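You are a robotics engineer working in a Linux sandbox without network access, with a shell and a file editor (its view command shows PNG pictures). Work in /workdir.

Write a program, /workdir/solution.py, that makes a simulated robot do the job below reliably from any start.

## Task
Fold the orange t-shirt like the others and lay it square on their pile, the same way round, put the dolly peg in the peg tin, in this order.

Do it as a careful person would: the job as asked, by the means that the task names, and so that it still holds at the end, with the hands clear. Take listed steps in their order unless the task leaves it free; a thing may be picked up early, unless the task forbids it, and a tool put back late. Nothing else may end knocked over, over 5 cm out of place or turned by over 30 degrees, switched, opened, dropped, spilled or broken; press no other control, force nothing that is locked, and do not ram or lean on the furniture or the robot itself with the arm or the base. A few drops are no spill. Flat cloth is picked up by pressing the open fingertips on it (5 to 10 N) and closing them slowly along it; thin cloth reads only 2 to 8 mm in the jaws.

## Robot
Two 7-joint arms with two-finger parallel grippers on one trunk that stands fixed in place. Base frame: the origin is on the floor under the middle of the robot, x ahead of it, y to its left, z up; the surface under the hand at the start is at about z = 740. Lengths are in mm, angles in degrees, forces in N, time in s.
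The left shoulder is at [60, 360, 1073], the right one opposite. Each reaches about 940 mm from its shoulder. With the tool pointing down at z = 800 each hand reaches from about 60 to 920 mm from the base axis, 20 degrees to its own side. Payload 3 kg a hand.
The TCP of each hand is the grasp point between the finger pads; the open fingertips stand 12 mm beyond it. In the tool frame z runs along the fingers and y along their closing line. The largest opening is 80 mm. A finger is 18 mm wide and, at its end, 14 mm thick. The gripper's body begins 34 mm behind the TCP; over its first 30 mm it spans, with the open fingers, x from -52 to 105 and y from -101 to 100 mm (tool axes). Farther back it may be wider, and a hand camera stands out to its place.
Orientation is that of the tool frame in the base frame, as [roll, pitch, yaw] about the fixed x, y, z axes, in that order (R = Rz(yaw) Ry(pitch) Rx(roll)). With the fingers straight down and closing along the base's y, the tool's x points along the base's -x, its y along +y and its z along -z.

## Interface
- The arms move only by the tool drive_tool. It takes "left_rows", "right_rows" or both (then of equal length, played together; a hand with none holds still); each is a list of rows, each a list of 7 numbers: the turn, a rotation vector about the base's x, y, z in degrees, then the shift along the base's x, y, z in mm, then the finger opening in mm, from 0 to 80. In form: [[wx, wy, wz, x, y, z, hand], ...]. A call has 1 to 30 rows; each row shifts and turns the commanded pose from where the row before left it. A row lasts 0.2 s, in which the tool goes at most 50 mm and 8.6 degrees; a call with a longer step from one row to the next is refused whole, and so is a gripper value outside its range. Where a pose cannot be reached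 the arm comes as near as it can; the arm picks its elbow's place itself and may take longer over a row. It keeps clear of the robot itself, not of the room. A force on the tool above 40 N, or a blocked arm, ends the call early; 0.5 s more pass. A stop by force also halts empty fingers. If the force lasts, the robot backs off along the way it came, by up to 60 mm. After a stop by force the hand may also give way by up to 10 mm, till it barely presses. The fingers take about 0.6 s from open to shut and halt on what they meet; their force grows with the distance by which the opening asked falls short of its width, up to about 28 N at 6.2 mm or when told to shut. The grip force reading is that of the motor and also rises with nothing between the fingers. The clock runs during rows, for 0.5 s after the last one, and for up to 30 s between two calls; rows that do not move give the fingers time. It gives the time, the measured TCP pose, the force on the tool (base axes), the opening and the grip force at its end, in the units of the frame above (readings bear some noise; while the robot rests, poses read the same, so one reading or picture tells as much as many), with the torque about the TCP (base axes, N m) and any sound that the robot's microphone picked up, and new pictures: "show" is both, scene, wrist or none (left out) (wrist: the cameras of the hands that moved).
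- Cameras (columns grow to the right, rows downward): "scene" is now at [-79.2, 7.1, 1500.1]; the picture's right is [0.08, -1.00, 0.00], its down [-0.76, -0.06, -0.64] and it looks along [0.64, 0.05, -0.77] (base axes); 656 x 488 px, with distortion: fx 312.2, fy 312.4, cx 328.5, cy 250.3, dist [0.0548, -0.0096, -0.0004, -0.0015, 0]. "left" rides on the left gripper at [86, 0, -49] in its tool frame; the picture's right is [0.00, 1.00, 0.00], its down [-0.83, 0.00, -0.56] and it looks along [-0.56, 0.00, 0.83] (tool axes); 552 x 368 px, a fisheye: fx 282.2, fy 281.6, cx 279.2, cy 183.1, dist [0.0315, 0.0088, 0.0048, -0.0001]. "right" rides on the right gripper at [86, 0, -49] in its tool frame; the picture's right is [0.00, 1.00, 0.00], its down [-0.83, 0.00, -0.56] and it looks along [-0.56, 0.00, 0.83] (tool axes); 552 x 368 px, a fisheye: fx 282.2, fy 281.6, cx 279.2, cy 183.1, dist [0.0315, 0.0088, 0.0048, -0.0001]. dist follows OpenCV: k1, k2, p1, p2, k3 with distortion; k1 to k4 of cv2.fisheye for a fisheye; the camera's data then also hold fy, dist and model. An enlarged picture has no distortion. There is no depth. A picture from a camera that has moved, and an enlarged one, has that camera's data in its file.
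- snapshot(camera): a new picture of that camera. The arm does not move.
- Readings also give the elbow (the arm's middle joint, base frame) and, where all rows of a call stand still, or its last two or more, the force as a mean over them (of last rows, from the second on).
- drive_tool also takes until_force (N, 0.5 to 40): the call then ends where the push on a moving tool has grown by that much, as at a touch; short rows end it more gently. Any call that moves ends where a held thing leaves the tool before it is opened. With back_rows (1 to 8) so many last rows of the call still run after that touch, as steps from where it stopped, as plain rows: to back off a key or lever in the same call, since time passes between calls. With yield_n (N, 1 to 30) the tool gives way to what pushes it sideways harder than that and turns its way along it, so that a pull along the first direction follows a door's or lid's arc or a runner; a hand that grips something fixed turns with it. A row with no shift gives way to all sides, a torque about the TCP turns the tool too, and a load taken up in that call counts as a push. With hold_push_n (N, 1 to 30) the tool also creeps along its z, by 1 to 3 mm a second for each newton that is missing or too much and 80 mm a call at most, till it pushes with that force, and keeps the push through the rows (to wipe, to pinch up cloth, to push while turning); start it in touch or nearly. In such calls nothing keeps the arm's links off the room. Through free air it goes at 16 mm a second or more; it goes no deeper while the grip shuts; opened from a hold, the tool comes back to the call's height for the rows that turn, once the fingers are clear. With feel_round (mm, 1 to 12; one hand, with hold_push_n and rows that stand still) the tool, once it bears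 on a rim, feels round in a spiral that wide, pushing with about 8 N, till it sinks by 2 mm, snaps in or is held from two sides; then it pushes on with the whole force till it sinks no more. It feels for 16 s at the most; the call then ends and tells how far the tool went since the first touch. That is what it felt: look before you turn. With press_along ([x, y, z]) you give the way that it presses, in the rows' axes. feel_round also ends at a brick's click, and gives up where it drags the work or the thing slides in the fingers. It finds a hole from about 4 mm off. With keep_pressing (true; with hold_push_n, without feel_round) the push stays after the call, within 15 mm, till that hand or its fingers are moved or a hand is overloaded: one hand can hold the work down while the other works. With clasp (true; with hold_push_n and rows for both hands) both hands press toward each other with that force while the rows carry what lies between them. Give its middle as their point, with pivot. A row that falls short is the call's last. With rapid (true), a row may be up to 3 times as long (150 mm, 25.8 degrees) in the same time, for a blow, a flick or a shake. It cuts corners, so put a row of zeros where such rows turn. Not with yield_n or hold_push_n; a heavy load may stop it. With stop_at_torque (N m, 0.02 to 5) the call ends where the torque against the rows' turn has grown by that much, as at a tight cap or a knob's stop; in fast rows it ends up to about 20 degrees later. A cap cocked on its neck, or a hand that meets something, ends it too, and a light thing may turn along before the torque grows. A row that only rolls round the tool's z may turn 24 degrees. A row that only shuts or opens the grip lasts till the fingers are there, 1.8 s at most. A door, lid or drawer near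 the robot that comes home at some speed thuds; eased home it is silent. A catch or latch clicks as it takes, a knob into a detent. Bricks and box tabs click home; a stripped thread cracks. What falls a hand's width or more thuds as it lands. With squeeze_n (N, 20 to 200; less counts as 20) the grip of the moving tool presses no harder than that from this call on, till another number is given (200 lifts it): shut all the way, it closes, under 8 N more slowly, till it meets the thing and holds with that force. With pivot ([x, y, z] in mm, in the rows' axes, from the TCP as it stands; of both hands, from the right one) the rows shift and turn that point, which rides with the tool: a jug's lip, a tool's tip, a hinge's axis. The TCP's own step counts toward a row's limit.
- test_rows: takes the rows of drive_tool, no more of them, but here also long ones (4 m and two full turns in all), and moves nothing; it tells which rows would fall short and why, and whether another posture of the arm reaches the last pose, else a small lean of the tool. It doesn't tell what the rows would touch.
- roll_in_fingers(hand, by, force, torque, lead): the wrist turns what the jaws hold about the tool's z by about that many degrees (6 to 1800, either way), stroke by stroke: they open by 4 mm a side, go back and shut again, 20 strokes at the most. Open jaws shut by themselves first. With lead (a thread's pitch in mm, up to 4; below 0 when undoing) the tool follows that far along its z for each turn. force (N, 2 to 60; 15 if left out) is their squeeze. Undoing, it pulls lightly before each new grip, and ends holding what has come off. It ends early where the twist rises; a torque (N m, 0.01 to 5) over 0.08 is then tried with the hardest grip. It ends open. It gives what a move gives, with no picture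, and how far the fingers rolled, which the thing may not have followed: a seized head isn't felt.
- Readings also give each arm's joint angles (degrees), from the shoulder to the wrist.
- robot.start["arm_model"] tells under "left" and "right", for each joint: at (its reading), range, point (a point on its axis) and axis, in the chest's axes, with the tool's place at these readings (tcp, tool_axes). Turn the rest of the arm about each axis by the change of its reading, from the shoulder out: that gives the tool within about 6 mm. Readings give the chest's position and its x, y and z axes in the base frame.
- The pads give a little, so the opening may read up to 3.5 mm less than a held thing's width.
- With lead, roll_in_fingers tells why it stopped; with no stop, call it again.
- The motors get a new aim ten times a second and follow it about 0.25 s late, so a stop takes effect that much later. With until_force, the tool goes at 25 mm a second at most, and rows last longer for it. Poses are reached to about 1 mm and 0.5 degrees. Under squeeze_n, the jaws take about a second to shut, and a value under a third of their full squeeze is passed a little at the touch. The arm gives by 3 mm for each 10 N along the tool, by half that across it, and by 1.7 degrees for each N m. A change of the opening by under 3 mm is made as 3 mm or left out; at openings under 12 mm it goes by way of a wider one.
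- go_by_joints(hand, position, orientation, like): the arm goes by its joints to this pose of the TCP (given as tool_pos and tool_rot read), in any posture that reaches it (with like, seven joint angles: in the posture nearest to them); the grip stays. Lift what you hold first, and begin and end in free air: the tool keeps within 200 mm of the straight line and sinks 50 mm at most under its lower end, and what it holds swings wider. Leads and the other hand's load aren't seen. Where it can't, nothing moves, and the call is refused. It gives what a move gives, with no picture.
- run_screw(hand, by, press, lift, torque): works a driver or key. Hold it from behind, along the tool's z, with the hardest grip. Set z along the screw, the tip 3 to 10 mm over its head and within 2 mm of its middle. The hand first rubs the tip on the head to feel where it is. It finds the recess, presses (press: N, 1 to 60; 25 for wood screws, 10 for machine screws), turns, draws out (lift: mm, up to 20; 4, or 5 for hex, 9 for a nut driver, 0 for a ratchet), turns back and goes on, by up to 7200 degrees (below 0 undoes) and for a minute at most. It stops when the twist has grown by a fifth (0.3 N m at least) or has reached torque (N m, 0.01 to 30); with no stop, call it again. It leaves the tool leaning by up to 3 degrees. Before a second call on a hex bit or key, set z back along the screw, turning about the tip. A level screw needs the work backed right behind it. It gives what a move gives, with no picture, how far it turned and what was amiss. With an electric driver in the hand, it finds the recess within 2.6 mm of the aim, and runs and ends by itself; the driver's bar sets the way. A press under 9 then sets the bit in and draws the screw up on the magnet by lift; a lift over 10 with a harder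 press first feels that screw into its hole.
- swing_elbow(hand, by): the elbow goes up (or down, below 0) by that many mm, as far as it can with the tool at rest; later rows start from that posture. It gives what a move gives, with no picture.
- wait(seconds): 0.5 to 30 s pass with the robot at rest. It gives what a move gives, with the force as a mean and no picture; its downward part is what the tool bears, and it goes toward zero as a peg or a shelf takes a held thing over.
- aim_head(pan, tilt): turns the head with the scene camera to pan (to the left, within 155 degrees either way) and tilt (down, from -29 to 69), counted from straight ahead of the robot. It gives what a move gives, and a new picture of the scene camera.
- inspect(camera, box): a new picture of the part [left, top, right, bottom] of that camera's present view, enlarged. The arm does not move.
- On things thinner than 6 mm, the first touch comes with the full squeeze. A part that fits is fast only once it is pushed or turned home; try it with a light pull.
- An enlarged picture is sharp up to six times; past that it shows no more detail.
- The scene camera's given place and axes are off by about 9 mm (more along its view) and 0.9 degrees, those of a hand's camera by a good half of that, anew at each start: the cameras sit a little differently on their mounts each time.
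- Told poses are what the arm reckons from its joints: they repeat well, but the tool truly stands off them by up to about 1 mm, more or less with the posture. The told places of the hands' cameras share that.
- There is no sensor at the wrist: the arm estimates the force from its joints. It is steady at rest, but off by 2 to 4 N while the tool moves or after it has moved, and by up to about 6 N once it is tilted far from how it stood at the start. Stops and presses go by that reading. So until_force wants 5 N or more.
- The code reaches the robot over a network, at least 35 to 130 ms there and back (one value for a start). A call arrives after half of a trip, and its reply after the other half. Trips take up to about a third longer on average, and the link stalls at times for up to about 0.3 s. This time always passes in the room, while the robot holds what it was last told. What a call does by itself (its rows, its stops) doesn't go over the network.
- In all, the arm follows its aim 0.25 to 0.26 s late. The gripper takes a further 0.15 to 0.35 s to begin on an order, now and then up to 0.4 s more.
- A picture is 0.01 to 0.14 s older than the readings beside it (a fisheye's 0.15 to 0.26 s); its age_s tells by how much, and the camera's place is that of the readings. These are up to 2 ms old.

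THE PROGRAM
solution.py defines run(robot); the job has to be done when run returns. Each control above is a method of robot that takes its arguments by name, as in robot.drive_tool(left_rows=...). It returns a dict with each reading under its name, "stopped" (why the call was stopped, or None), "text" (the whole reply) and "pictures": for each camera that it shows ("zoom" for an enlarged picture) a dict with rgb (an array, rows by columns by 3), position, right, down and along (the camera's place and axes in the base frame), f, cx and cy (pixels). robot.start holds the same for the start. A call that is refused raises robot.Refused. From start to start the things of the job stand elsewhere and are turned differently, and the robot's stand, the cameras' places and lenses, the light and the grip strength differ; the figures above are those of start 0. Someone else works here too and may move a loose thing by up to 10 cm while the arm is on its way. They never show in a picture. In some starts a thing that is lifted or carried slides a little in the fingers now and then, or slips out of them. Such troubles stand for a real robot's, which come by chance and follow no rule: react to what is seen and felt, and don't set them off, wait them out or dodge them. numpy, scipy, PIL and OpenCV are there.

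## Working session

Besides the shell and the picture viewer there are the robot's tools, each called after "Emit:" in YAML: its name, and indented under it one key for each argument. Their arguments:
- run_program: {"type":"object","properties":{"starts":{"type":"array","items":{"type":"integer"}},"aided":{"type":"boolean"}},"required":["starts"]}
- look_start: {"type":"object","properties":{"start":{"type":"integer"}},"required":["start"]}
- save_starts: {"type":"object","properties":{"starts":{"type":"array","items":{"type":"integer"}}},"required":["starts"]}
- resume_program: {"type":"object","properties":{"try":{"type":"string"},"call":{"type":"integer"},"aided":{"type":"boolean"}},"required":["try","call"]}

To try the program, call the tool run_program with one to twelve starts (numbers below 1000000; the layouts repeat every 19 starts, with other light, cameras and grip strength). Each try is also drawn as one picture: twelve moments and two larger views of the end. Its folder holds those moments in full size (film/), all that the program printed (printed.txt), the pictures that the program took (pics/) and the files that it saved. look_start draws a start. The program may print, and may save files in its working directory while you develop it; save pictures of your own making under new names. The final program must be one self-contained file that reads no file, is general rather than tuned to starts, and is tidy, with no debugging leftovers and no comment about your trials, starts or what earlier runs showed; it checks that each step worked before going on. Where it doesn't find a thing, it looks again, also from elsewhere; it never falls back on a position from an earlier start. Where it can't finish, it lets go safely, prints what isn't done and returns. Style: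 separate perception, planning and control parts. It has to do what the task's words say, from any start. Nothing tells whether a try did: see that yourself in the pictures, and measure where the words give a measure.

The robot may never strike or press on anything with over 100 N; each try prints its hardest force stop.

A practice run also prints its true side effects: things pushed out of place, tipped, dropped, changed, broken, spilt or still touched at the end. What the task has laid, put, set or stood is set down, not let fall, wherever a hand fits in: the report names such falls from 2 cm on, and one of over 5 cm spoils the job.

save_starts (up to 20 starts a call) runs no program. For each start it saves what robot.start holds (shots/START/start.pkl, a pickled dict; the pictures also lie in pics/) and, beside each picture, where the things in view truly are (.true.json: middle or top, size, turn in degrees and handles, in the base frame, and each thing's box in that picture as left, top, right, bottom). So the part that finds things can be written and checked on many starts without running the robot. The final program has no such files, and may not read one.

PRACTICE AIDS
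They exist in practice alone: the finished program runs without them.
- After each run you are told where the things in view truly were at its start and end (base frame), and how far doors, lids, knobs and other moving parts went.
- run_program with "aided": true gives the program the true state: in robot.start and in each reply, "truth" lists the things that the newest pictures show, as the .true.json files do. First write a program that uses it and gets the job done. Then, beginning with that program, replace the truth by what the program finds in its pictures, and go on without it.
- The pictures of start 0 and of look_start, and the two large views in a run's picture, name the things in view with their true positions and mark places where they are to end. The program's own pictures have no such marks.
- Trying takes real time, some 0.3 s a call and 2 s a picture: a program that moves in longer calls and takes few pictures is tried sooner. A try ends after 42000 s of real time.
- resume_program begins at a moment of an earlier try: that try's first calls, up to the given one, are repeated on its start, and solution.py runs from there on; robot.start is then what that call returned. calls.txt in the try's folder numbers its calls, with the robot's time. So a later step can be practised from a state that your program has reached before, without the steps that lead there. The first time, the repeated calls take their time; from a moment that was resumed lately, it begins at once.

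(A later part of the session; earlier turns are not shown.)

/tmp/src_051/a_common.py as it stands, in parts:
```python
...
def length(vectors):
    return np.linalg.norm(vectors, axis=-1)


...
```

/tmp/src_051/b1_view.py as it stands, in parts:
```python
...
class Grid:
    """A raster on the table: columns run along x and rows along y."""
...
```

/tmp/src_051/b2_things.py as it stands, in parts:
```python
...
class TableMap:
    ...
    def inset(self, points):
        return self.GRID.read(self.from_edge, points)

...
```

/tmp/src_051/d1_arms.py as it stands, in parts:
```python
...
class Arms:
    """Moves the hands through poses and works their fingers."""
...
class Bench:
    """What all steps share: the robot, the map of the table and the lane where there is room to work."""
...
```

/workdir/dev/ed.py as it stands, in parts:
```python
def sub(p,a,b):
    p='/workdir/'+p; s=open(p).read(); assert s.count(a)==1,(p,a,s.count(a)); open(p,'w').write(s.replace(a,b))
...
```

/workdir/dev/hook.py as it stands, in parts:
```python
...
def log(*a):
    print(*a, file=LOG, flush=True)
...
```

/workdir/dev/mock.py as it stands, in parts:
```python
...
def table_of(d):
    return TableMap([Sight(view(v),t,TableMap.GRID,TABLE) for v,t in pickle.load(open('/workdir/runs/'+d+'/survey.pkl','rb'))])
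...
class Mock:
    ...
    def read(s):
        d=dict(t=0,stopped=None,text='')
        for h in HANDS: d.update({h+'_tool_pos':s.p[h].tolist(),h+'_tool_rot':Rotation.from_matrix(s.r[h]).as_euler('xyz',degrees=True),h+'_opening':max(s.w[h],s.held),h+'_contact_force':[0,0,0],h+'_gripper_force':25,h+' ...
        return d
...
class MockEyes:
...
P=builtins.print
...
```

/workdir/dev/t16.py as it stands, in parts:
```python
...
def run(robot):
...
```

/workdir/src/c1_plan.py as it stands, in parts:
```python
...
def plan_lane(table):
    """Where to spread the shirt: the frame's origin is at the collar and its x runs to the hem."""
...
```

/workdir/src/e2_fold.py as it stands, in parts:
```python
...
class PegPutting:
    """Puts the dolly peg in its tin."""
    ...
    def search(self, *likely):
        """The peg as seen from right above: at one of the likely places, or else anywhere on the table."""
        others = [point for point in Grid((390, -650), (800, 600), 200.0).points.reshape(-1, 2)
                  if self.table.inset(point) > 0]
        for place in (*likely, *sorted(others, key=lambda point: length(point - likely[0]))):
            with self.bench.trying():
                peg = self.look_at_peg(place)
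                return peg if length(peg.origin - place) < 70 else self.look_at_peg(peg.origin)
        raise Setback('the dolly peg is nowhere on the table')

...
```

Emit:
run_program:
  starts: [303,305,307,309,311,313,315,317,319,320]
  aided: true

```text
start 303: the program crashed; ended at 42 s after 22 calls; force stops 0; side effects: none; picture: runs/052_start303/film.png
truly, at the start (base frame, mm): orange t-shirt middle [523.0, 339.0, 770.0], its own corners (two of the hem, then the upper outer ends) [[494.0, 353.0, 746.0], [484.0, 329.0, 746.0], [540.0, 250.0, 745.0], [428.0, 409.0, 745.0]], the middle of its top edge [536.0, 385.0, 745.0], 25% lying open; dolly peg middle [700.0, 282.0, 748.0], turned -138.0 degrees; peg tin top [785.0, -486.0, 744.0], turned -111.0 degrees; shallow laundry basket middle [511.0, 326.0, 765.0], turned -87.0 degrees; yellow two-by-two brick middle [416.0, 520.0, 752.0], turned 94.0 degrees; blue two-by-two brick middle [533.0, 551.0, 752.0], turned 87.0 degrees; blue two-by-four brick middle [414.0, 596.0, 752.0], turned -91.0 degrees; clear blue two-by-two brick middle [536.0, 614.0, 752.0], turned -94.0 degrees; folded green t-shirt middle [503.0, -450.0, 771.0], turned -90.0 degrees; folded red t-shirt middle [514.0, -447.0, 750.0], turned -93.0 degrees; yellow two-by-two brick middle [414.0, 671.0, 752.0], turned 86.0 degrees; yellow two-by-two brick middle [476.0, 671.0, 752.0], turned -92.0 degrees
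truly, at the end (base frame, mm): orange t-shirt middle [523.0, 339.0, 770.0], its own corners (two of the hem, then the upper outer ends) [[494.0, 353.0, 746.0], [484.0, 329.0, 746.0], [540.0, 250.0, 745.0], [428.0, 409.0, 745.0]], the middle of its top edge [536.0, 385.0, 745.0], 25% lying open; dolly peg middle [700.0, 282.0, 748.0], turned -138.0 degrees; peg tin top [785.0, -486.0, 744.0], turned -111.0 degrees; peg tin middle [785.0, -486.0, 755.0], turned -111.0 degrees; blue two-by-four brick middle [414.0, 596.0, 752.0], turned -91.0 degrees; yellow two-by-two brick middle [414.0, 671.0, 752.0], turned 86.0 degrees; yellow two-by-two brick middle [416.0, 520.0, 752.0], turned 94.0 degrees; folded green t-shirt middle [503.0, -450.0, 771.0], turned -90.0 degrees; yellow two-by-two brick middle [476.0, 671.0, 752.0], turned -92.0 degrees; folded red t-shirt middle [514.0, -447.0, 750.0], turned -93.0 degrees; clear blue two-by-two brick middle [536.0, 614.0, 752.0], turned -94.0 degrees; blue two-by-two brick middle [533.0, 551.0, 752.0], turned 87.0 degrees; black two-by-two brick middle [532.0, 673.0, 752.0], turned 94.0 degrees; red two-by-four brick middle [595.0, 654.0, 752.0], turned 91.0 degrees; grey base plate middle [501.0, 827.0, 745.0], turned 90.0 degrees
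Traceback (most recent call last):
  File "solution.py", line 2007, in run
    try: PegPutting(bench).run()
         ~~~~~~~~~~~~~~~~~~~~~^^
  File "solution.py", line 1958, in f
    r = g(*a, **k)
  File "solution.py", line 1702, in run
    return self.work()
           ~~~~~~~~~^^
  File "solution.py", line 1711, in work
    tin, peg = self.look_at_tin(tin_place), self.search(peg_place, tin_place)
                                            ~~~~~~~~~~~^^^^^^^^^^^^^^^^^^^^^^
  File "solution.py", line 1998, in search
    peg = _search(self, *a); draw(peg.corners((100, 16)), (0, 255, 0))
  File "solution.py", line 1729, in search
    if self.table.inset(point) > 0]
       ~~~~~~~~~~~~~~~~^^^^^^^
  File "solution.py", line 344, in inset
    return self.GRID.read(self.from_edge, points)
           ~~~~~~~~~~~~~~^^^^^^^^^^^^^^^^^^^^^^^^
  File "solution.py", line 107, in read
    return ndimage.map_coordinates(image, [cells[..., 1], cells[..., 0]], order=1, mode='nearest')
           ~~~~~~~~~~~~~~~~~~~~~~~^^^^^^^^^^^^^^^^^^^^^^^^^^^^^^^^^^^^^^^^^^^^^^^^^^^^^^^^^^^^^^^^
RuntimeError: input and output rank must be > 0

start 305: the program crashed; ended at 41 s after 22 calls; force stops 0; side effects: none; picture: runs/052_start305/film.png
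truly, at the start (base frame, mm): orange t-shirt middle [449.0, 224.0, 770.0], its own corners (two of the hem, then the upper outer ends) [[419.0, 236.0, 746.0], [412.0, 211.0, 746.0], [474.0, 137.0, 745.0], [348.0, 285.0, 745.0]], the middle of its top edge [458.0, 272.0, 745.0], 24% lying open; dolly peg middle [697.0, 243.0, 748.0], turned 25.0 degrees; peg tin top [655.0, -455.0, 744.0], turned -111.0 degrees; shallow laundry basket middle [438.0, 210.0, 765.0], turned -81.0 degrees; blue two-by-two brick middle [433.0, 451.0, 752.0], turned 87.0 degrees; yellow two-by-two brick middle [316.0, 420.0, 752.0], turned 94.0 degrees; clear blue two-by-two brick middle [436.0, 514.0, 752.0], turned -94.0 degrees; red two-by-four brick middle [495.0, 554.0, 752.0], turned 91.0 degrees; blue two-by-four brick middle [314.0, 496.0, 752.0], turned -91.0 degrees; black two-by-two brick middle [432.0, 573.0, 752.0], turned 94.0 degrees
truly, at the end (base frame, mm): orange t-shirt middle [449.0, 224.0, 770.0], its own corners (two of the hem, then the upper outer ends) [[419.0, 236.0, 746.0], [412.0, 211.0, 746.0], [474.0, 137.0, 745.0], [348.0, 285.0, 745.0]], the middle of its top edge [458.0, 272.0, 745.0], 24% lying open; dolly peg middle [697.0, 243.0, 748.0], turned 25.0 degrees; peg tin top [655.0, -455.0, 744.0], turned -111.0 degrees; peg tin middle [655.0, -455.0, 755.0], turned -111.0 degrees; yellow two-by-two brick middle [314.0, 570.0, 752.0], turned 86.0 degrees; yellow two-by-two brick middle [376.0, 571.0, 752.0], turned -92.0 degrees; blue two-by-four brick middle [314.0, 496.0, 752.0], turned -91.0 degrees; black two-by-two brick middle [432.0, 573.0, 752.0], turned 94.0 degrees; clear blue two-by-two brick middle [436.0, 514.0, 752.0], turned -94.0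 degrees; grey base plate middle [401.0, 727.0, 745.0], turned 90.0 degrees; yellow two-by-two brick middle [316.0, 420.0, 752.0], turned 94.0 degrees; blue two-by-two brick middle [433.0, 451.0, 752.0], turned 87.0 degrees; red two-by-four brick middle [495.0, 554.0, 752.0], turned 91.0 degrees; folded green t-shirt middle [400.0, -507.0, 771.0], turned -93.0 degrees; folded red t-shirt middle [410.0, -506.0, 750.0], turned -95.0 degrees; leaflet middle [936.0, -325.0, 873.0], turned 90.0 degrees
Traceback (most recent call last):
  File "solution.py", line 2007, in run
    try: PegPutting(bench).run()
         ~~~~~~~~~~~~~~~~~~~~~^^
  File "solution.py", line 1958, in f
    r = g(*a, **k)
  File "solution.py", line 1702, in run
    return self.work()
           ~~~~~~~~~^^
  File "solution.py", line 1711, in work
    tin, peg = self.look_at_tin(tin_place), self.search(peg_place, tin_place)
                                            ~~~~~~~~~~~^^^^^^^^^^^^^^^^^^^^^^
  File "solution.py", line 1998, in search
    peg = _search(self, *a); draw(peg.corners((100, 16)), (0, 255, 0))
  File "solution.py", line 1729, in search
    if self.table.inset(point) > 0]
       ~~~~~~~~~~~~~~~~^^^^^^^
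  File "solution.py", line 344, in inset
    return self.GRID.read(self.from_edge, points)
           ~~~~~~~~~~~~~~^^^^^^^^^^^^^^^^^^^^^^^^
  File "solution.py", line 107, in read
    return ndimage.map_coordinates(image, [cells[..., 1], cells[..., 0]], order=1, mode='nearest')
           ~~~~~~~~~~~~~~~~~~~~~~~^^^^^^^^^^^^^^^^^^^^^^^^^^^^^^^^^^^^^^^^^^^^^^^^^^^^^^^^^^^^^^^^
RuntimeError: input and output rank must be > 0

start 307: the program crashed; ended at 44 s after 23 calls; force stops 0; side effects: none; picture: runs/052_start307/film.png
truly, at the start (base frame, mm): orange t-shirt middle [499.0, 87.0, 770.0], its own corners (two of the hem, then the upper outer ends) [[468.0, 99.0, 746.0], [461.0, 74.0, 746.0], [523.0, 0.0, 745.0], [397.0, 148.0, 745.0]], the middle of its top edge [508.0, 134.0, 745.0], 25% lying open; dolly peg middle [774.0, 2.0, 748.0], turned -132.0 degrees; peg tin top [745.0, -639.0, 744.0], turned -110.0 degrees; shallow laundry basket middle [488.0, 73.0, 765.0], turned -82.0 degrees; blue two-by-two brick middle [483.0, 301.0, 752.0], turned 87.0 degrees; clear blue two-by-two brick middle [486.0, 364.0, 752.0], turned -94.0 degrees; red two-by-four brick middle [545.0, 404.0, 752.0], turned 91.0 degrees; yellow two-by-two brick middle [366.0, 270.0, 752.0], turned 94.0 degrees; black two-by-two brick middle [482.0, 423.0, 752.0], turned 94.0 degrees; leaflet middle [774.0, 515.0, 873.0], turned -90.0 degrees; blue two-by-four brick middle [364.0, 346.0, 752.0], turned -91.0 degrees; yellow two-by-two brick middle [426.0, 421.0, 752.0], turned -92.0 degrees
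truly, at the end (base frame, mm): orange t-shirt middle [499.0, 87.0, 770.0], its own corners (two of the hem, then the upper outer ends) [[468.0, 99.0, 746.0], [461.0, 74.0, 746.0], [523.0, 0.0, 745.0], [397.0, 148.0, 745.0]], the middle of its top edge [508.0, 134.0, 745.0], 25% lying open; dolly peg middle [774.0, 2.0, 748.0], turned -132.0 degrees; peg tin top [745.0, -639.0, 744.0], turned -110.0 degrees; peg tin middle [745.0, -639.0, 755.0], turned -110.0 degrees; grey base plate middle [451.0, 577.0, 745.0], turned 90.0 degrees; yellow two-by-two brick middle [364.0, 421.0, 752.0], turned 86.0 degrees; yellow two-by-two brick middle [426.0, 421.0, 752.0], turned -92.0 degrees; leaflet middle [986.0, -475.0, 873.0], turned 90.0 degrees; folded green t-shirt middle [446.0, -722.0, 771.0], turned -88.0 degrees; black two-by-two brick middle [482.0, 423.0, 752.0], turned 94.0 degrees; blue two-by-four brick middle [364.0, 346.0, 752.0], turned -91.0 degrees; folded red t-shirt middle [456.0, -718.0, 750.0], turned -91.0 degrees; clear blue two-by-two brick middle [486.0, 364.0, 752.0], turned -94.0 degrees; red two-by-four brick middle [545.0, 404.0, 752.0], turned 91.0 degrees
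Traceback (most recent call last):
  File "solution.py", line 2007, in run
    try: PegPutting(bench).run()
         ~~~~~~~~~~~~~~~~~~~~~^^
  File "solution.py", line 1958, in f
    r = g(*a, **k)
  File "solution.py", line 1702, in run
    return self.work()
           ~~~~~~~~~^^
  File "solution.py", line 1711, in work
    tin, peg = self.look_at_tin(tin_place), self.search(peg_place, tin_place)
                                            ~~~~~~~~~~~^^^^^^^^^^^^^^^^^^^^^^
  File "solution.py", line 1998, in search
    peg = _search(self, *a); draw(peg.corners((100, 16)), (0, 255, 0))
  File "solution.py", line 1729, in search
    if self.table.inset(point) > 0]
       ~~~~~~~~~~~~~~~~^^^^^^^
  File "solution.py", line 344, in inset
    return self.GRID.read(self.from_edge, points)
           ~~~~~~~~~~~~~~^^^^^^^^^^^^^^^^^^^^^^^^
  File "solution.py", line 107, in read
    return ndimage.map_coordinates(image, [cells[..., 1], cells[..., 0]], order=1, mode='nearest')
           ~~~~~~~~~~~~~~~~~~~~~~~^^^^^^^^^^^^^^^^^^^^^^^^^^^^^^^^^^^^^^^^^^^^^^^^^^^^^^^^^^^^^^^^
RuntimeError: input and output rank must be > 0

start 309: the program crashed; ended at 42 s after 22 calls; force stops 0; side effects: none; picture: runs/052_start309/film.png
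truly, at the start (base frame, mm): orange t-shirt middle [421.0, 205.0, 770.0], its own corners (two of the hem, then the upper outer ends) [[396.0, 225.0, 746.0], [382.0, 203.0, 746.0], [420.0, 115.0, 745.0], [343.0, 293.0, 745.0]], the middle of its top edge [444.0, 248.0, 745.0], 24% lying open; dolly peg middle [602.0, 137.0, 748.0], turned -119.0 degrees; peg tin top [629.0, -454.0, 744.0], turned -100.0 degrees; shallow laundry basket middle [407.0, 194.0, 765.0], turned -99.0 degrees; blue two-by-two brick middle [433.0, 451.0, 752.0], turned 87.0 degrees; clear blue two-by-two brick middle [436.0, 514.0, 752.0], turned -94.0 degrees; red two-by-four brick middle [496.0, 554.0, 752.0], turned 91.0 degrees; peg tin middle [629.0, -454.0, 755.0], turned -100.0 degrees
truly, at the end (base frame, mm): orange t-shirt middle [421.0, 205.0, 770.0], its own corners (two of the hem, then the upper outer ends) [[396.0, 225.0, 746.0], [382.0, 203.0, 746.0], [420.0, 115.0, 745.0], [343.0, 293.0, 745.0]], the middle of its top edge [444.0, 248.0, 745.0], 24% lying open; dolly peg middle [602.0, 137.0, 748.0], turned -119.0 degrees; peg tin top [629.0, -454.0, 744.0], turned -100.0 degrees; peg tin middle [629.0, -454.0, 755.0], turned -100.0 degrees; yellow two-by-two brick middle [314.0, 570.0, 752.0], turned 86.0 degrees; yellow two-by-two brick middle [376.0, 571.0, 752.0], turned -92.0 degrees; blue two-by-four brick middle [314.0, 496.0, 752.0], turned -91.0 degrees; black two-by-two brick middle [432.0, 573.0, 752.0], turned 94.0 degrees; clear blue two-by-two brick middle [436.0, 514.0, 752.0], turned -94.0 degrees; folded green t-shirt middle [399.0, -563.0, 771.0], turned -92.0 degrees; grey base plate middle [401.0, 727.0, 745.0], turned 90.0 degrees; yellow two-by-two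 brick middle [316.0, 419.0, 752.0], turned 94.0 degrees; folded red t-shirt middle [409.0, -562.0, 750.0], turned -95.0 degrees; blue two-by-two brick middle [433.0, 451.0, 752.0], turned 87.0 degrees; red two-by-four brick middle [496.0, 554.0, 752.0], turned 91.0 degrees; leaflet middle [936.0, -325.0, 873.0], turned 90.0 degrees
Traceback (most recent call last):
  File "solution.py", line 2007, in run
    try: PegPutting(bench).run()
         ~~~~~~~~~~~~~~~~~~~~~^^
  File "solution.py", line 1958, in f
    r = g(*a, **k)
  File "solution.py", line 1702, in run
    return self.work()
           ~~~~~~~~~^^
  File "solution.py", line 1711, in work
    tin, peg = self.look_at_tin(tin_place), self.search(peg_place, tin_place)
                                            ~~~~~~~~~~~^^^^^^^^^^^^^^^^^^^^^^
  File "solution.py", line 1998, in search
    peg = _search(self, *a); draw(peg.corners((100, 16)), (0, 255, 0))
  File "solution.py", line 1729, in search
    if self.table.inset(point) > 0]
       ~~~~~~~~~~~~~~~~^^^^^^^
  File "solution.py", line 344, in inset
    return self.GRID.read(self.from_edge, points)
           ~~~~~~~~~~~~~~^^^^^^^^^^^^^^^^^^^^^^^^
  File "solution.py", line 107, in read
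    return ndimage.map_coordinates(image, [cells[..., 1], cells[..., 0]], order=1, mode='nearest')
           ~~~~~~~~~~~~~~~~~~~~~~~^^^^^^^^^^^^^^^^^^^^^^^^^^^^^^^^^^^^^^^^^^^^^^^^^^^^^^^^^^^^^^^^
RuntimeError: input and output rank must be > 0

start 311: the program crashed; ended at 40 s after 22 calls; force stops 0; side effects: none; picture: runs/052_start311/film.png
truly, at the start (base frame, mm): orange t-shirt middle [542.0, 218.0, 770.0], its own corners (two of the hem, then the upper outer ends) [[512.0, 230.0, 746.0], [504.0, 205.0, 746.0], [566.0, 131.0, 745.0], [441.0, 280.0, 745.0]], the middle of its top edge [551.0, 265.0, 745.0], 25% lying open; dolly peg middle [803.0, 256.0, 748.0], turned -41.0 degrees; peg tin top [763.0, -512.0, 744.0], turned -63.0 degrees; blue two-by-two brick middle [533.0, 451.0, 752.0], turned 87.0 degrees; shallow laundry basket middle [531.0, 204.0, 765.0], turned -82.0 degrees; yellow two-by-two brick middle [416.0, 420.0, 752.0], turned 94.0 degrees; clear blue two-by-two brick middle [536.0, 514.0, 752.0], turned -94.0 degrees; blue two-by-four brick middle [414.0, 496.0, 752.0], turned -91.0 degrees; red two-by-four brick middle [595.0, 554.0, 752.0], turned 91.0 degrees; black two-by-two brick middle [532.0, 573.0, 752.0], turned 94.0 degrees; yellow two-by-two brick middle [476.0, 571.0, 752.0], turned -92.0 degrees; yellow two-by-two brick middle [414.0, 571.0, 752.0], turned 86.0 degrees; folded green t-shirt middle [496.0, -548.0, 771.0], turned -85.0 degrees; folded red t-shirt middle [508.0, -541.0, 750.0], turned -88.0 degrees
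truly, at the end (base frame, mm): orange t-shirt middle [542.0, 218.0, 770.0], its own corners (two of the hem, then the upper outer ends) [[512.0, 230.0, 746.0], [504.0, 205.0, 746.0], [566.0, 131.0, 745.0], [441.0, 280.0, 745.0]], the middle of its top edge [551.0, 265.0, 745.0], 25% lying open; dolly peg middle [803.0, 256.0, 748.0], turned -41.0 degrees; peg tin top [763.0, -512.0, 744.0], turned -63.0 degrees; peg tin middle [763.0, -512.0, 755.0], turned -63.0 degrees; yellow two-by-two brick middle [414.0, 571.0, 752.0], turned 86.0 degrees; blue two-by-four brick middle [414.0, 496.0, 752.0], turned -91.0 degrees; yellow two-by-two brick middle [476.0, 571.0, 752.0], turned -92.0 degrees; folded green t-shirt middle [496.0, -548.0, 771.0], turned -85.0 degrees; folded red t-shirt middle [508.0, -541.0, 750.0], turned -88.0 degrees; yellow two-by-two brick middle [416.0, 420.0, 752.0], turned 94.0 degrees; black two-by-two brick middle [532.0, 573.0, 752.0], turned 94.0 degrees; grey base plate middle [501.0, 727.0, 745.0], turned 90.0 degrees; clear blue two-by-two brick middle [536.0, 514.0, 752.0], turned -94.0 degrees; blue two-by-two brick middle [533.0, 451.0, 752.0], turned 87.0 degrees; leaflet middle [1036.0, -325.0, 873.0], turned 90.0 degrees; red two-by-four brick middle [595.0, 554.0, 752.0], turned 91.0 degrees
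Traceback (most recent call last):
  File "solution.py", line 2007, in run
    try: PegPutting(bench).run()
         ~~~~~~~~~~~~~~~~~~~~~^^
  File "solution.py", line 1958, in f
    r = g(*a, **k)
  File "solution.py", line 1702, in run
    return self.work()
           ~~~~~~~~~^^
  File "solution.py", line 1711, in work
    tin, peg = self.look_at_tin(tin_place), self.search(peg_place, tin_place)
                                            ~~~~~~~~~~~^^^^^^^^^^^^^^^^^^^^^^
  File "solution.py", line 1998, in search
    peg = _search(self, *a); draw(peg.corners((100, 16)), (0, 255, 0))
  File "solution.py", line 1729, in search
    if self.table.inset(point) > 0]
       ~~~~~~~~~~~~~~~~^^^^^^^
  File "solution.py", line 344, in inset
    return self.GRID.read(self.from_edge, points)
           ~~~~~~~~~~~~~~^^^^^^^^^^^^^^^^^^^^^^^^
  File "solution.py", line 107, in read
    return ndimage.map_coordinates(image, [cells[..., 1], cells[..., 0]], order=1, mode='nearest')
           ~~~~~~~~~~~~~~~~~~~~~~~^^^^^^^^^^^^^^^^^^^^^^^^^^^^^^^^^^^^^^^^^^^^^^^^^^^^^^^^^^^^^^^^
RuntimeError: input and output rank must be > 0

start 313: the program crashed; ended at 44 s after 22 calls; force stops 0; side effects: none; picture: runs/052_start313/film.png
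truly, at the start (base frame, mm): orange t-shirt middle [500.0, 490.0, 770.0], its own corners (two of the hem, then the upper outer ends) [[467.0, 490.0, 746.0], [469.0, 464.0, 746.0], [553.0, 417.0, 745.0], [383.0, 512.0, 745.0]], the middle of its top edge [492.0, 537.0, 745.0], 25% lying open; dolly peg middle [718.0, 358.0, 748.0], turned 101.0 degrees; peg tin top [659.0, -276.0, 744.0], turned -54.0 degrees; shallow laundry basket middle [494.0, 472.0, 765.0], turned -61.0 degrees; yellow two-by-two brick middle [316.0, 669.0, 752.0], turned 94.0 degrees; blue two-by-two brick middle [433.0, 701.0, 752.0], turned 87.0 degrees; clear blue two-by-two brick middle [436.0, 764.0, 752.0], turned -94.0 degrees; blue two-by-four brick middle [314.0, 746.0, 752.0], turned -91.0 degrees; red two-by-four brick middle [496.0, 804.0, 752.0], turned 91.0 degrees; yellow two-by-two brick middle [376.0, 821.0, 752.0], turned -92.0 degrees; black two-by-two brick middle [432.0, 823.0, 752.0], turned 94.0 degrees; yellow two-by-two brick middle [314.0, 820.0, 752.0], turned 86.0 degrees
truly, at the end (base frame, mm): orange t-shirt middle [500.0, 490.0, 770.0], its own corners (two of the hem, then the upper outer ends) [[467.0, 490.0, 746.0], [469.0, 464.0, 746.0], [553.0, 417.0, 745.0], [383.0, 512.0, 745.0]], the middle of its top edge [492.0, 537.0, 745.0], 25% lying open; dolly peg middle [718.0, 358.0, 748.0], turned 101.0 degrees; peg tin top [659.0, -276.0, 744.0], turned -54.0 degrees; peg tin middle [659.0, -276.0, 755.0], turned -54.0 degrees; yellow two-by-two brick middle [316.0, 669.0, 752.0], turned 94.0 degrees; blue two-by-four brick middle [314.0, 746.0, 752.0], turned -91.0 degrees; blue two-by-two brick middle [433.0, 701.0, 752.0], turned 87.0 degrees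; folded green t-shirt middle [393.0, -287.0, 771.0], turned -91.0 degrees; folded red t-shirt middle [403.0, -285.0, 750.0], turned -94.0 degrees; clear blue two-by-two brick middle [436.0, 764.0, 752.0], turned -94.0 degrees; yellow two-by-two brick middle [314.0, 820.0, 752.0], turned 86.0 degrees; shallow laundry basket middle [494.0, 472.0, 765.0], turned -61.0 degrees; yellow two-by-two brick middle [376.0, 821.0, 752.0], turned -92.0 degrees; black two-by-two brick middle [432.0, 823.0, 752.0], turned 94.0 degrees; red two-by-four brick middle [496.0, 804.0, 752.0], turned 91.0 degrees; leaflet middle [936.0, -75.0, 873.0], turned 90.0 degrees
Traceback (most recent call last):
  File "solution.py", line 2007, in run
    try: PegPutting(bench).run()
         ~~~~~~~~~~~~~~~~~~~~~^^
  File "solution.py", line 1958, in f
    r = g(*a, **k)
  File "solution.py", line 1702, in run
    return self.work()
           ~~~~~~~~~^^
  File "solution.py", line 1711, in work
    tin, peg = self.look_at_tin(tin_place), self.search(peg_place, tin_place)
                                            ~~~~~~~~~~~^^^^^^^^^^^^^^^^^^^^^^
  File "solution.py", line 1998, in search
    peg = _search(self, *a); draw(peg.corners((100, 16)), (0, 255, 0))
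  File "solution.py", line 1729, in search
    if self.table.inset(point) > 0]
       ~~~~~~~~~~~~~~~~^^^^^^^
  File "solution.py", line 344, in inset
    return self.GRID.read(self.from_edge, points)
           ~~~~~~~~~~~~~~^^^^^^^^^^^^^^^^^^^^^^^^
  File "solution.py", line 107, in read
    return ndimage.map_coordinates(image, [cells[..., 1], cells[..., 0]], order=1, mode='nearest')
           ~~~~~~~~~~~~~~~~~~~~~~~^^^^^^^^^^^^^^^^^^^^^^^^^^^^^^^^^^^^^^^^^^^^^^^^^^^^^^^^^^^^^^^^
RuntimeError: input and output rank must be > 0

start 315: the program crashed; ended at 42 s after 22 calls; force stops 0; side effects: none; picture: runs/052_start315/film.png
truly, at the start (base frame, mm): orange t-shirt middle [556.0, 470.0, 770.0], its own corners (two of the hem, then the upper outer ends) [[532.0, 493.0, 746.0], [516.0, 472.0, 746.0], [545.0, 380.0, 745.0], [486.0, 565.0, 745.0]], the middle of its top edge [582.0, 510.0, 745.0], 25% lying open; dolly peg middle [762.0, 455.0, 748.0], turned -142.0 degrees; peg tin top [744.0, -221.0, 744.0], turned -90.0 degrees; shallow laundry basket middle [540.0, 461.0, 765.0], turned -104.0 degrees; yellow two-by-two brick middle [366.0, 669.0, 752.0], turned 94.0 degrees; blue two-by-two brick middle [483.0, 701.0, 752.0], turned 87.0 degrees; blue two-by-four brick middle [364.0, 746.0, 752.0], turned -91.0 degrees; folded green t-shirt middle [448.0, -298.0, 771.0], turned -85.0 degrees; peg tin middle [744.0, -221.0, 755.0], turned -90.0 degrees; folded red t-shirt middle [460.0, -291.0, 750.0], turned -88.0 degrees; clear blue two-by-two brick middle [486.0, 764.0, 752.0], turned -94.0 degrees
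truly, at the end (base frame, mm): orange t-shirt middle [556.0, 470.0, 770.0], its own corners (two of the hem, then the upper outer ends) [[532.0, 493.0, 746.0], [516.0, 472.0, 746.0], [545.0, 380.0, 745.0], [486.0, 565.0, 745.0]], the middle of its top edge [582.0, 510.0, 745.0], 25% lying open; dolly peg middle [762.0, 455.0, 748.0], turned -142.0 degrees; peg tin top [744.0, -221.0, 744.0], turned -90.0 degrees; peg tin middle [744.0, -221.0, 755.0], turned -90.0 degrees; yellow two-by-two brick middle [366.0, 669.0, 752.0], turned 94.0 degrees; blue two-by-four brick middle [364.0, 746.0, 752.0], turned -91.0 degrees; blue two-by-two brick middle [483.0, 701.0, 752.0], turned 87.0 degrees; folded green t-shirt middle [448.0, -298.0, 771.0], turned -85.0 degrees; yellow two-by-two brick middle [364.0, 820.0, 752.0], turned 86.0 degrees; folded red t-shirt middle [460.0, -291.0, 750.0], turned -88.0 degrees; clear blue two-by-two brick middle [486.0, 764.0, 752.0], turned -94.0 degrees; leaflet middle [986.0, -75.0, 873.0], turned 90.0 degrees; yellow two-by-two brick middle [426.0, 821.0, 752.0], turned -92.0 degrees; shallow laundry basket middle [540.0, 461.0, 765.0], turned -104.0 degrees; black two-by-two brick middle [482.0, 823.0, 752.0], turned 94.0 degrees; red two-by-four brick middle [546.0, 804.0, 752.0], turned 91.0 degrees
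Traceback (most recent call last):
  File "solution.py", line 2007, in run
    try: PegPutting(bench).run()
         ~~~~~~~~~~~~~~~~~~~~~^^
  File "solution.py", line 1958, in f
    r = g(*a, **k)
  File "solution.py", line 1702, in run
    return self.work()
           ~~~~~~~~~^^
  File "solution.py", line 1711, in work
    tin, peg = self.look_at_tin(tin_place), self.search(peg_place, tin_place)
                                            ~~~~~~~~~~~^^^^^^^^^^^^^^^^^^^^^^
  File "solution.py", line 1998, in search
    peg = _search(self, *a); draw(peg.corners((100, 16)), (0, 255, 0))
  File "solution.py", line 1729, in search
    if self.table.inset(point) > 0]
       ~~~~~~~~~~~~~~~~^^^^^^^
  File "solution.py", line 344, in inset
    return self.GRID.read(self.from_edge, points)
           ~~~~~~~~~~~~~~^^^^^^^^^^^^^^^^^^^^^^^^
  File "solution.py", line 107, in read
    return ndimage.map_coordinates(image, [cells[..., 1], cells[..., 0]], order=1, mode='nearest')
           ~~~~~~~~~~~~~~~~~~~~~~~^^^^^^^^^^^^^^^^^^^^^^^^^^^^^^^^^^^^^^^^^^^^^^^^^^^^^^^^^^^^^^^^
RuntimeError: input and output rank must be > 0

start 317: the program crashed; ended at 42 s after 22 calls; force stops 0; side effects: none; picture: runs/052_start317/film.png
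truly, at the start (base frame, mm): orange t-shirt middle [420.0, 314.0, 770.0], its own corners (two of the hem, then the upper outer ends) [[391.0, 328.0, 746.0], [382.0, 303.0, 746.0], [440.0, 226.0, 745.0], [322.0, 381.0, 745.0]], the middle of its top edge [432.0, 361.0, 745.0], 25% lying open; dolly peg middle [609.0, 197.0, 748.0], turned 19.0 degrees; peg tin top [681.0, -467.0, 744.0], turned -74.0 degrees; shallow laundry basket middle [409.0, 300.0, 765.0], turned -85.0 degrees; leaflet middle [936.0, -225.0, 873.0], turned 90.0 degrees; blue two-by-two brick middle [433.0, 551.0, 752.0], turned 87.0 degrees; yellow two-by-two brick middle [316.0, 519.0, 752.0], turned 94.0 degrees; peg tin middle [681.0, -467.0, 755.0], turned -74.0 degrees
truly, at the end (base frame, mm): orange t-shirt middle [420.0, 314.0, 770.0], its own corners (two of the hem, then the upper outer ends) [[391.0, 328.0, 746.0], [382.0, 303.0, 746.0], [440.0, 226.0, 745.0], [322.0, 381.0, 745.0]], the middle of its top edge [432.0, 361.0, 745.0], 25% lying open; dolly peg middle [609.0, 197.0, 748.0], turned 19.0 degrees; peg tin top [681.0, -467.0, 744.0], turned -74.0 degrees; peg tin middle [681.0, -467.0, 755.0], turned -74.0 degrees; blue two-by-four brick middle [314.0, 596.0, 752.0], turned -91.0 degrees; yellow two-by-two brick middle [314.0, 670.0, 752.0], turned 86.0 degrees; yellow two-by-two brick middle [316.0, 519.0, 752.0], turned 94.0 degrees; yellow two-by-two brick middle [376.0, 671.0, 752.0], turned -92.0 degrees; clear blue two-by-two brick middle [436.0, 614.0, 752.0], turned -94.0 degrees; blue two-by-two brick middle [433.0, 551.0, 752.0], turned 87.0 degrees; black two-by-two brick middle [432.0, 673.0, 752.0], turned 94.0 degrees; red two-by-four brick middle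 [496.0, 654.0, 752.0], turned 91.0 degrees; folded green t-shirt middle [400.0, -451.0, 771.0], turned -89.0 degrees; folded red t-shirt middle [410.0, -447.0, 750.0], turned -92.0 degrees; grey base plate middle [401.0, 827.0, 745.0], turned 90.0 degrees; leaflet middle [936.0, -225.0, 873.0], turned 90.0 degrees
Traceback (most recent call last):
  File "solution.py", line 2007, in run
    try: PegPutting(bench).run()
         ~~~~~~~~~~~~~~~~~~~~~^^
  File "solution.py", line 1958, in f
    r = g(*a, **k)
  File "solution.py", line 1702, in run
    return self.work()
           ~~~~~~~~~^^
  File "solution.py", line 1711, in work
    tin, peg = self.look_at_tin(tin_place), self.search(peg_place, tin_place)
                                            ~~~~~~~~~~~^^^^^^^^^^^^^^^^^^^^^^
  File "solution.py", line 1998, in search
    peg = _search(self, *a); draw(peg.corners((100, 16)), (0, 255, 0))
  File "solution.py", line 1729, in search
    if self.table.inset(point) > 0]
       ~~~~~~~~~~~~~~~~^^^^^^^
  File "solution.py", line 344, in inset
    return self.GRID.read(self.from_edge, points)
           ~~~~~~~~~~~~~~^^^^^^^^^^^^^^^^^^^^^^^^
  File "solution.py", line 107, in read
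    return ndimage.map_coordinates(image, [cells[..., 1], cells[..., 0]], order=1, mode='nearest')
           ~~~~~~~~~~~~~~~~~~~~~~~^^^^^^^^^^^^^^^^^^^^^^^^^^^^^^^^^^^^^^^^^^^^^^^^^^^^^^^^^^^^^^^^
RuntimeError: input and output rank must be > 0

start 319: the program crashed; ended at 44 s after 22 calls; force stops 0; side effects: none; picture: runs/052_start319/film.png
truly, at the start (base frame, mm): orange t-shirt middle [542.0, 176.0, 770.0], its own corners (two of the hem, then the upper outer ends) [[513.0, 192.0, 746.0], [503.0, 169.0, 746.0], [554.0, 87.0, 745.0], [450.0, 251.0, 745.0]], the middle of its top edge [558.0, 222.0, 745.0], 25% lying open; dolly peg middle [736.0, 168.0, 748.0], turned 68.0 degrees; peg tin top [693.0, -548.0, 744.0], turned -60.0 degrees; shallow laundry basket middle [529.0, 164.0, 765.0], turned -89.0 degrees; blue two-by-two brick middle [483.0, 401.0, 752.0], turned 87.0 degrees; clear blue two-by-two brick middle [486.0, 464.0, 752.0], turned -94.0 degrees; red two-by-four brick middle [546.0, 504.0, 752.0], turned 91.0 degrees; yellow two-by-two brick middle [366.0, 369.0, 752.0], turned 94.0 degrees; black two-by-two brick middle [482.0, 523.0, 752.0], turned 94.0 degrees; blue two-by-four brick middle [364.0, 446.0, 752.0], turned -91.0 degrees; yellow two-by-two brick middle [426.0, 521.0, 752.0], turned -92.0 degrees
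truly, at the end (base frame, mm): orange t-shirt middle [542.0, 176.0, 770.0], its own corners (two of the hem, then the upper outer ends) [[513.0, 192.0, 746.0], [503.0, 169.0, 746.0], [554.0, 87.0, 745.0], [450.0, 251.0, 745.0]], the middle of its top edge [558.0, 222.0, 745.0], 25% lying open; dolly peg middle [736.0, 168.0, 748.0], turned 68.0 degrees; peg tin top [693.0, -548.0, 744.0], turned -60.0 degrees; peg tin middle [693.0, -548.0, 755.0], turned -60.0 degrees; yellow two-by-two brick middle [364.0, 520.0, 752.0], turned 86.0 degrees; yellow two-by-two brick middle [426.0, 521.0, 752.0], turned -92.0 degrees; blue two-by-four brick middle [364.0, 446.0, 752.0], turned -91.0 degrees; folded green t-shirt middle [439.0, -624.0, 771.0], turned -89.0 degrees; grey base plate middle [451.0, 677.0, 745.0], turned 90.0 degrees; black two-by-two brick middle [482.0, 523.0, 752.0], turned 94.0 degrees; folded red t-shirt middle [449.0, -620.0, 750.0], turned -91.0 degrees; clear blue two-by-two brick middle [486.0, 464.0, 752.0], turned -94.0 degrees; yellow two-by-two brick middle [366.0, 369.0, 752.0], turned 94.0 degrees; red two-by-four brick middle [546.0, 504.0, 752.0], turned 91.0 degrees; blue two-by-two brick middle [483.0, 401.0, 752.0], turned 87.0 degrees; leaflet middle [986.0, -375.0, 873.0], turned 90.0 degrees
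Traceback (most recent call last):
  File "solution.py", line 2007, in run
    try: PegPutting(bench).run()
         ~~~~~~~~~~~~~~~~~~~~~^^
  File "solution.py", line 1958, in f
    r = g(*a, **k)
  File "solution.py", line 1702, in run
    return self.work()
           ~~~~~~~~~^^
  File "solution.py", line 1711, in work
    tin, peg = self.look_at_tin(tin_place), self.search(peg_place, tin_place)
                                            ~~~~~~~~~~~^^^^^^^^^^^^^^^^^^^^^^
  File "solution.py", line 1998, in search
    peg = _search(self, *a); draw(peg.corners((100, 16)), (0, 255, 0))
  File "solution.py", line 1729, in search
    if self.table.inset(point) > 0]
       ~~~~~~~~~~~~~~~~^^^^^^^
  File "solution.py", line 344, in inset
    return self.GRID.read(self.from_edge, points)
           ~~~~~~~~~~~~~~^^^^^^^^^^^^^^^^^^^^^^^^
  File "solution.py", line 107, in read
    return ndimage.map_coordinates(image, [cells[..., 1], cells[..., 0]], order=1, mode='nearest')
           ~~~~~~~~~~~~~~~~~~~~~~~^^^^^^^^^^^^^^^^^^^^^^^^^^^^^^^^^^^^^^^^^^^^^^^^^^^^^^^^^^^^^^^^
RuntimeError: input and output rank must be > 0

start 320: the program crashed; ended at 44 s after 23 calls; force stops 0; side effects: none; picture: runs/052_start320/film.png
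truly, at the start (base frame, mm): orange t-shirt middle [451.0, 109.0, 770.0], its own corners (two of the hem, then the upper outer ends) [[434.0, 137.0, 746.0], [413.0, 121.0, 746.0], [419.0, 25.0, 745.0], [406.0, 219.0, 745.0]], the middle of its top edge [487.0, 142.0, 745.0], 25% lying open; dolly peg middle [722.0, 54.0, 748.0], turned -114.0 degrees; peg tin top [652.0, -534.0, 744.0], turned -114.0 degrees; shallow laundry basket middle [434.0, 104.0, 765.0], turned -118.0 degrees; blue two-by-two brick middle [433.0, 351.0, 752.0], turned 87.0 degrees; clear blue two-by-two brick middle [436.0, 414.0, 752.0], turned -94.0 degrees; red two-by-four brick middle [496.0, 454.0, 752.0], turned 91.0 degrees; yellow two-by-two brick middle [316.0, 319.0, 752.0], turned 94.0 degrees; black two-by-two brick middle [432.0, 473.0, 752.0], turned 94.0 degrees; leaflet middle [724.0, 565.0, 873.0], turned -90.0 degrees; blue two-by-four brick middle [314.0, 396.0, 752.0], turned -91.0 degrees; yellow two-by-two brick middle [376.0, 471.0, 752.0], turned -92.0 degrees
truly, at the end (base frame, mm): orange t-shirt middle [451.0, 109.0, 770.0], its own corners (two of the hem, then the upper outer ends) [[434.0, 137.0, 746.0], [413.0, 121.0, 746.0], [419.0, 25.0, 745.0], [406.0, 219.0, 745.0]], the middle of its top edge [487.0, 142.0, 745.0], 25% lying open; dolly peg middle [722.0, 54.0, 748.0], turned -114.0 degrees; peg tin top [652.0, -534.0, 744.0], turned -114.0 degrees; peg tin middle [652.0, -534.0, 755.0], turned -114.0 degrees; grey base plate middle [401.0, 627.0, 745.0], turned 90.0 degrees; yellow two-by-two brick middle [314.0, 470.0, 752.0], turned 86.0 degrees; yellow two-by-two brick middle [376.0, 471.0, 752.0], turned -92.0 degrees; black two-by-two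 brick middle [432.0, 473.0, 752.0], turned 94.0 degrees; blue two-by-four brick middle [314.0, 396.0, 752.0], turned -91.0 degrees; clear blue two-by-two brick middle [436.0, 414.0, 752.0], turned -94.0 degrees; folded green t-shirt middle [388.0, -663.0, 771.0], turned -90.0 degrees; red two-by-four brick middle [496.0, 454.0, 752.0], turned 91.0 degrees; folded red t-shirt middle [398.0, -659.0, 750.0], turned -92.0 degrees; leaflet middle [936.0, -425.0, 873.0], turned 90.0 degrees; yellow two-by-two brick middle [316.0, 319.0, 752.0], turned 94.0 degrees; blue two-by-two brick middle [433.0, 351.0, 752.0], turned 87.0 degrees
Traceback (most recent call last):
  File "solution.py", line 2007, in run
    try: PegPutting(bench).run()
         ~~~~~~~~~~~~~~~~~~~~~^^
  File "solution.py", line 1958, in f
    r = g(*a, **k)
  File "solution.py", line 1702, in run
    return self.work()
           ~~~~~~~~~^^
  File "solution.py", line 1711, in work
    tin, peg = self.look_at_tin(tin_place), self.search(peg_place, tin_place)
                                            ~~~~~~~~~~~^^^^^^^^^^^^^^^^^^^^^^
  File "solution.py", line 1998, in search
    peg = _search(self, *a); draw(peg.corners((100, 16)), (0, 255, 0))
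  File "solution.py", line 1729, in search
    if self.table.inset(point) > 0]
       ~~~~~~~~~~~~~~~~^^^^^^^
  File "solution.py", line 344, in inset
    return self.GRID.read(self.from_edge, points)
           ~~~~~~~~~~~~~~^^^^^^^^^^^^^^^^^^^^^^^^
  File "solution.py", line 107, in read
    return ndimage.map_coordinates(image, [cells[..., 1], cells[..., 0]], order=1, mode='nearest')
           ~~~~~~~~~~~~~~~~~~~~~~~^^^^^^^^^^^^^^^^^^^^^^^^^^^^^^^^^^^^^^^^^^^^^^^^^^^^^^^^^^^^^^^^
RuntimeError: input and output rank must be > 0
```

```bash
cd /workdir && python - <<'E'
exec(open('dev/ed.py').read())
sub('src/e2_fold.py',"""        others = [point for point in Grid((390, -650), (800, 600), 200.0).points.reshape(-1, 2)
                  if self.table.inset(point) > 0]
        for place in (*likely, *sorted(others, key=lambda point: length(point - likely[0]))):
""","""        others = Grid((390, -650), (800, 600), 200.0).points
        others = sorted(others[self.table.inset(others) > 0], key=lambda point: length(point - likely[0]))
        for place in (*likely, *others):
""")
E
cat > /tmp/pm.py <<'E'
exec(open('/workdir/dev/mock.py').read())
d='../views/051_start319'
b=Bench.__new__(Bench); m=Mock(); m.held=16; b.arms=Arms(m); b.table=table_of(d); b.lane=plan_lane(b.table)
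b.eyes=MockEyes(d,[33,34,35,33,33,33,36,36,35])
try: PegPutting(b).run()
except StopIteration: P('ok')
P(open('/tmp/mock/log.txt').read()[-1500:])
E
python /tmp/pm.py && sh dev/mk.sh dev/t16.py
```

```text
Setback: the dolly peg is not in sight
Setback: the dolly peg is not in sight
Setback: the dolly peg is not in sight
ok
  LANE [350, -280] 15.0
PEG
  SLAB [693, -549] 120.1 [136, 105] 0.974
t=0/5 work.take.travel l[738, 167, 792, -112, 11, -5] f[0, 0, 0] w32.0 g25 
t=0/5 f.work.take l[738, 167, 787, -112, 11, -5] f[0, 0, 0] w32.0 g25 
t=0/5 f.work.take l[738, 167, 787, -112, 11, -5] f[0, 0, 0] w16.0 g25 
t=0/5 work.bring.carry l[570, -140, 792, -120, 0, 0] f[0, 0, 0] w16.0 g25 
t=0/5 f.work.bring l[570, -140, 786, -120, 0, 0] f[0, 0, 0] w16.0 g25 
t=0/5 work.bring.open_and_rise l[570, -140, 851, -120, 0, 0] f[0, 0, 0] w32.0 g25 
  SLAB [693, -548] 120.5 [136, 105] 0.970
PRINT Setback: the dolly peg is not in sight
PRINT Setback: the dolly peg is not in sight
PRINT Setback: the dolly peg is not in sight
t=0/7 shove.travel.rise l[570, -140, 1030, -120, 0, 0] f[0, 0, 0] w16.0 g25 
t=0/7 work.shove.travel l[684, 29, 818, -18, 19, -6] f[0, 0, 0] w16.0 g25 
t=0/7 f.work.shove l[682, 30, 813, -18, 19, -6] f[0, 0, 0] w16.0 g25 
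t=0/7 f.work.shove l[703, 23, 874, -18, 19, -6] f[0, 0, 0] w16.0 g25 
  SLAB [693, -548] 120.5 [136, 105] 0.970

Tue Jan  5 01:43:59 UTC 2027
```

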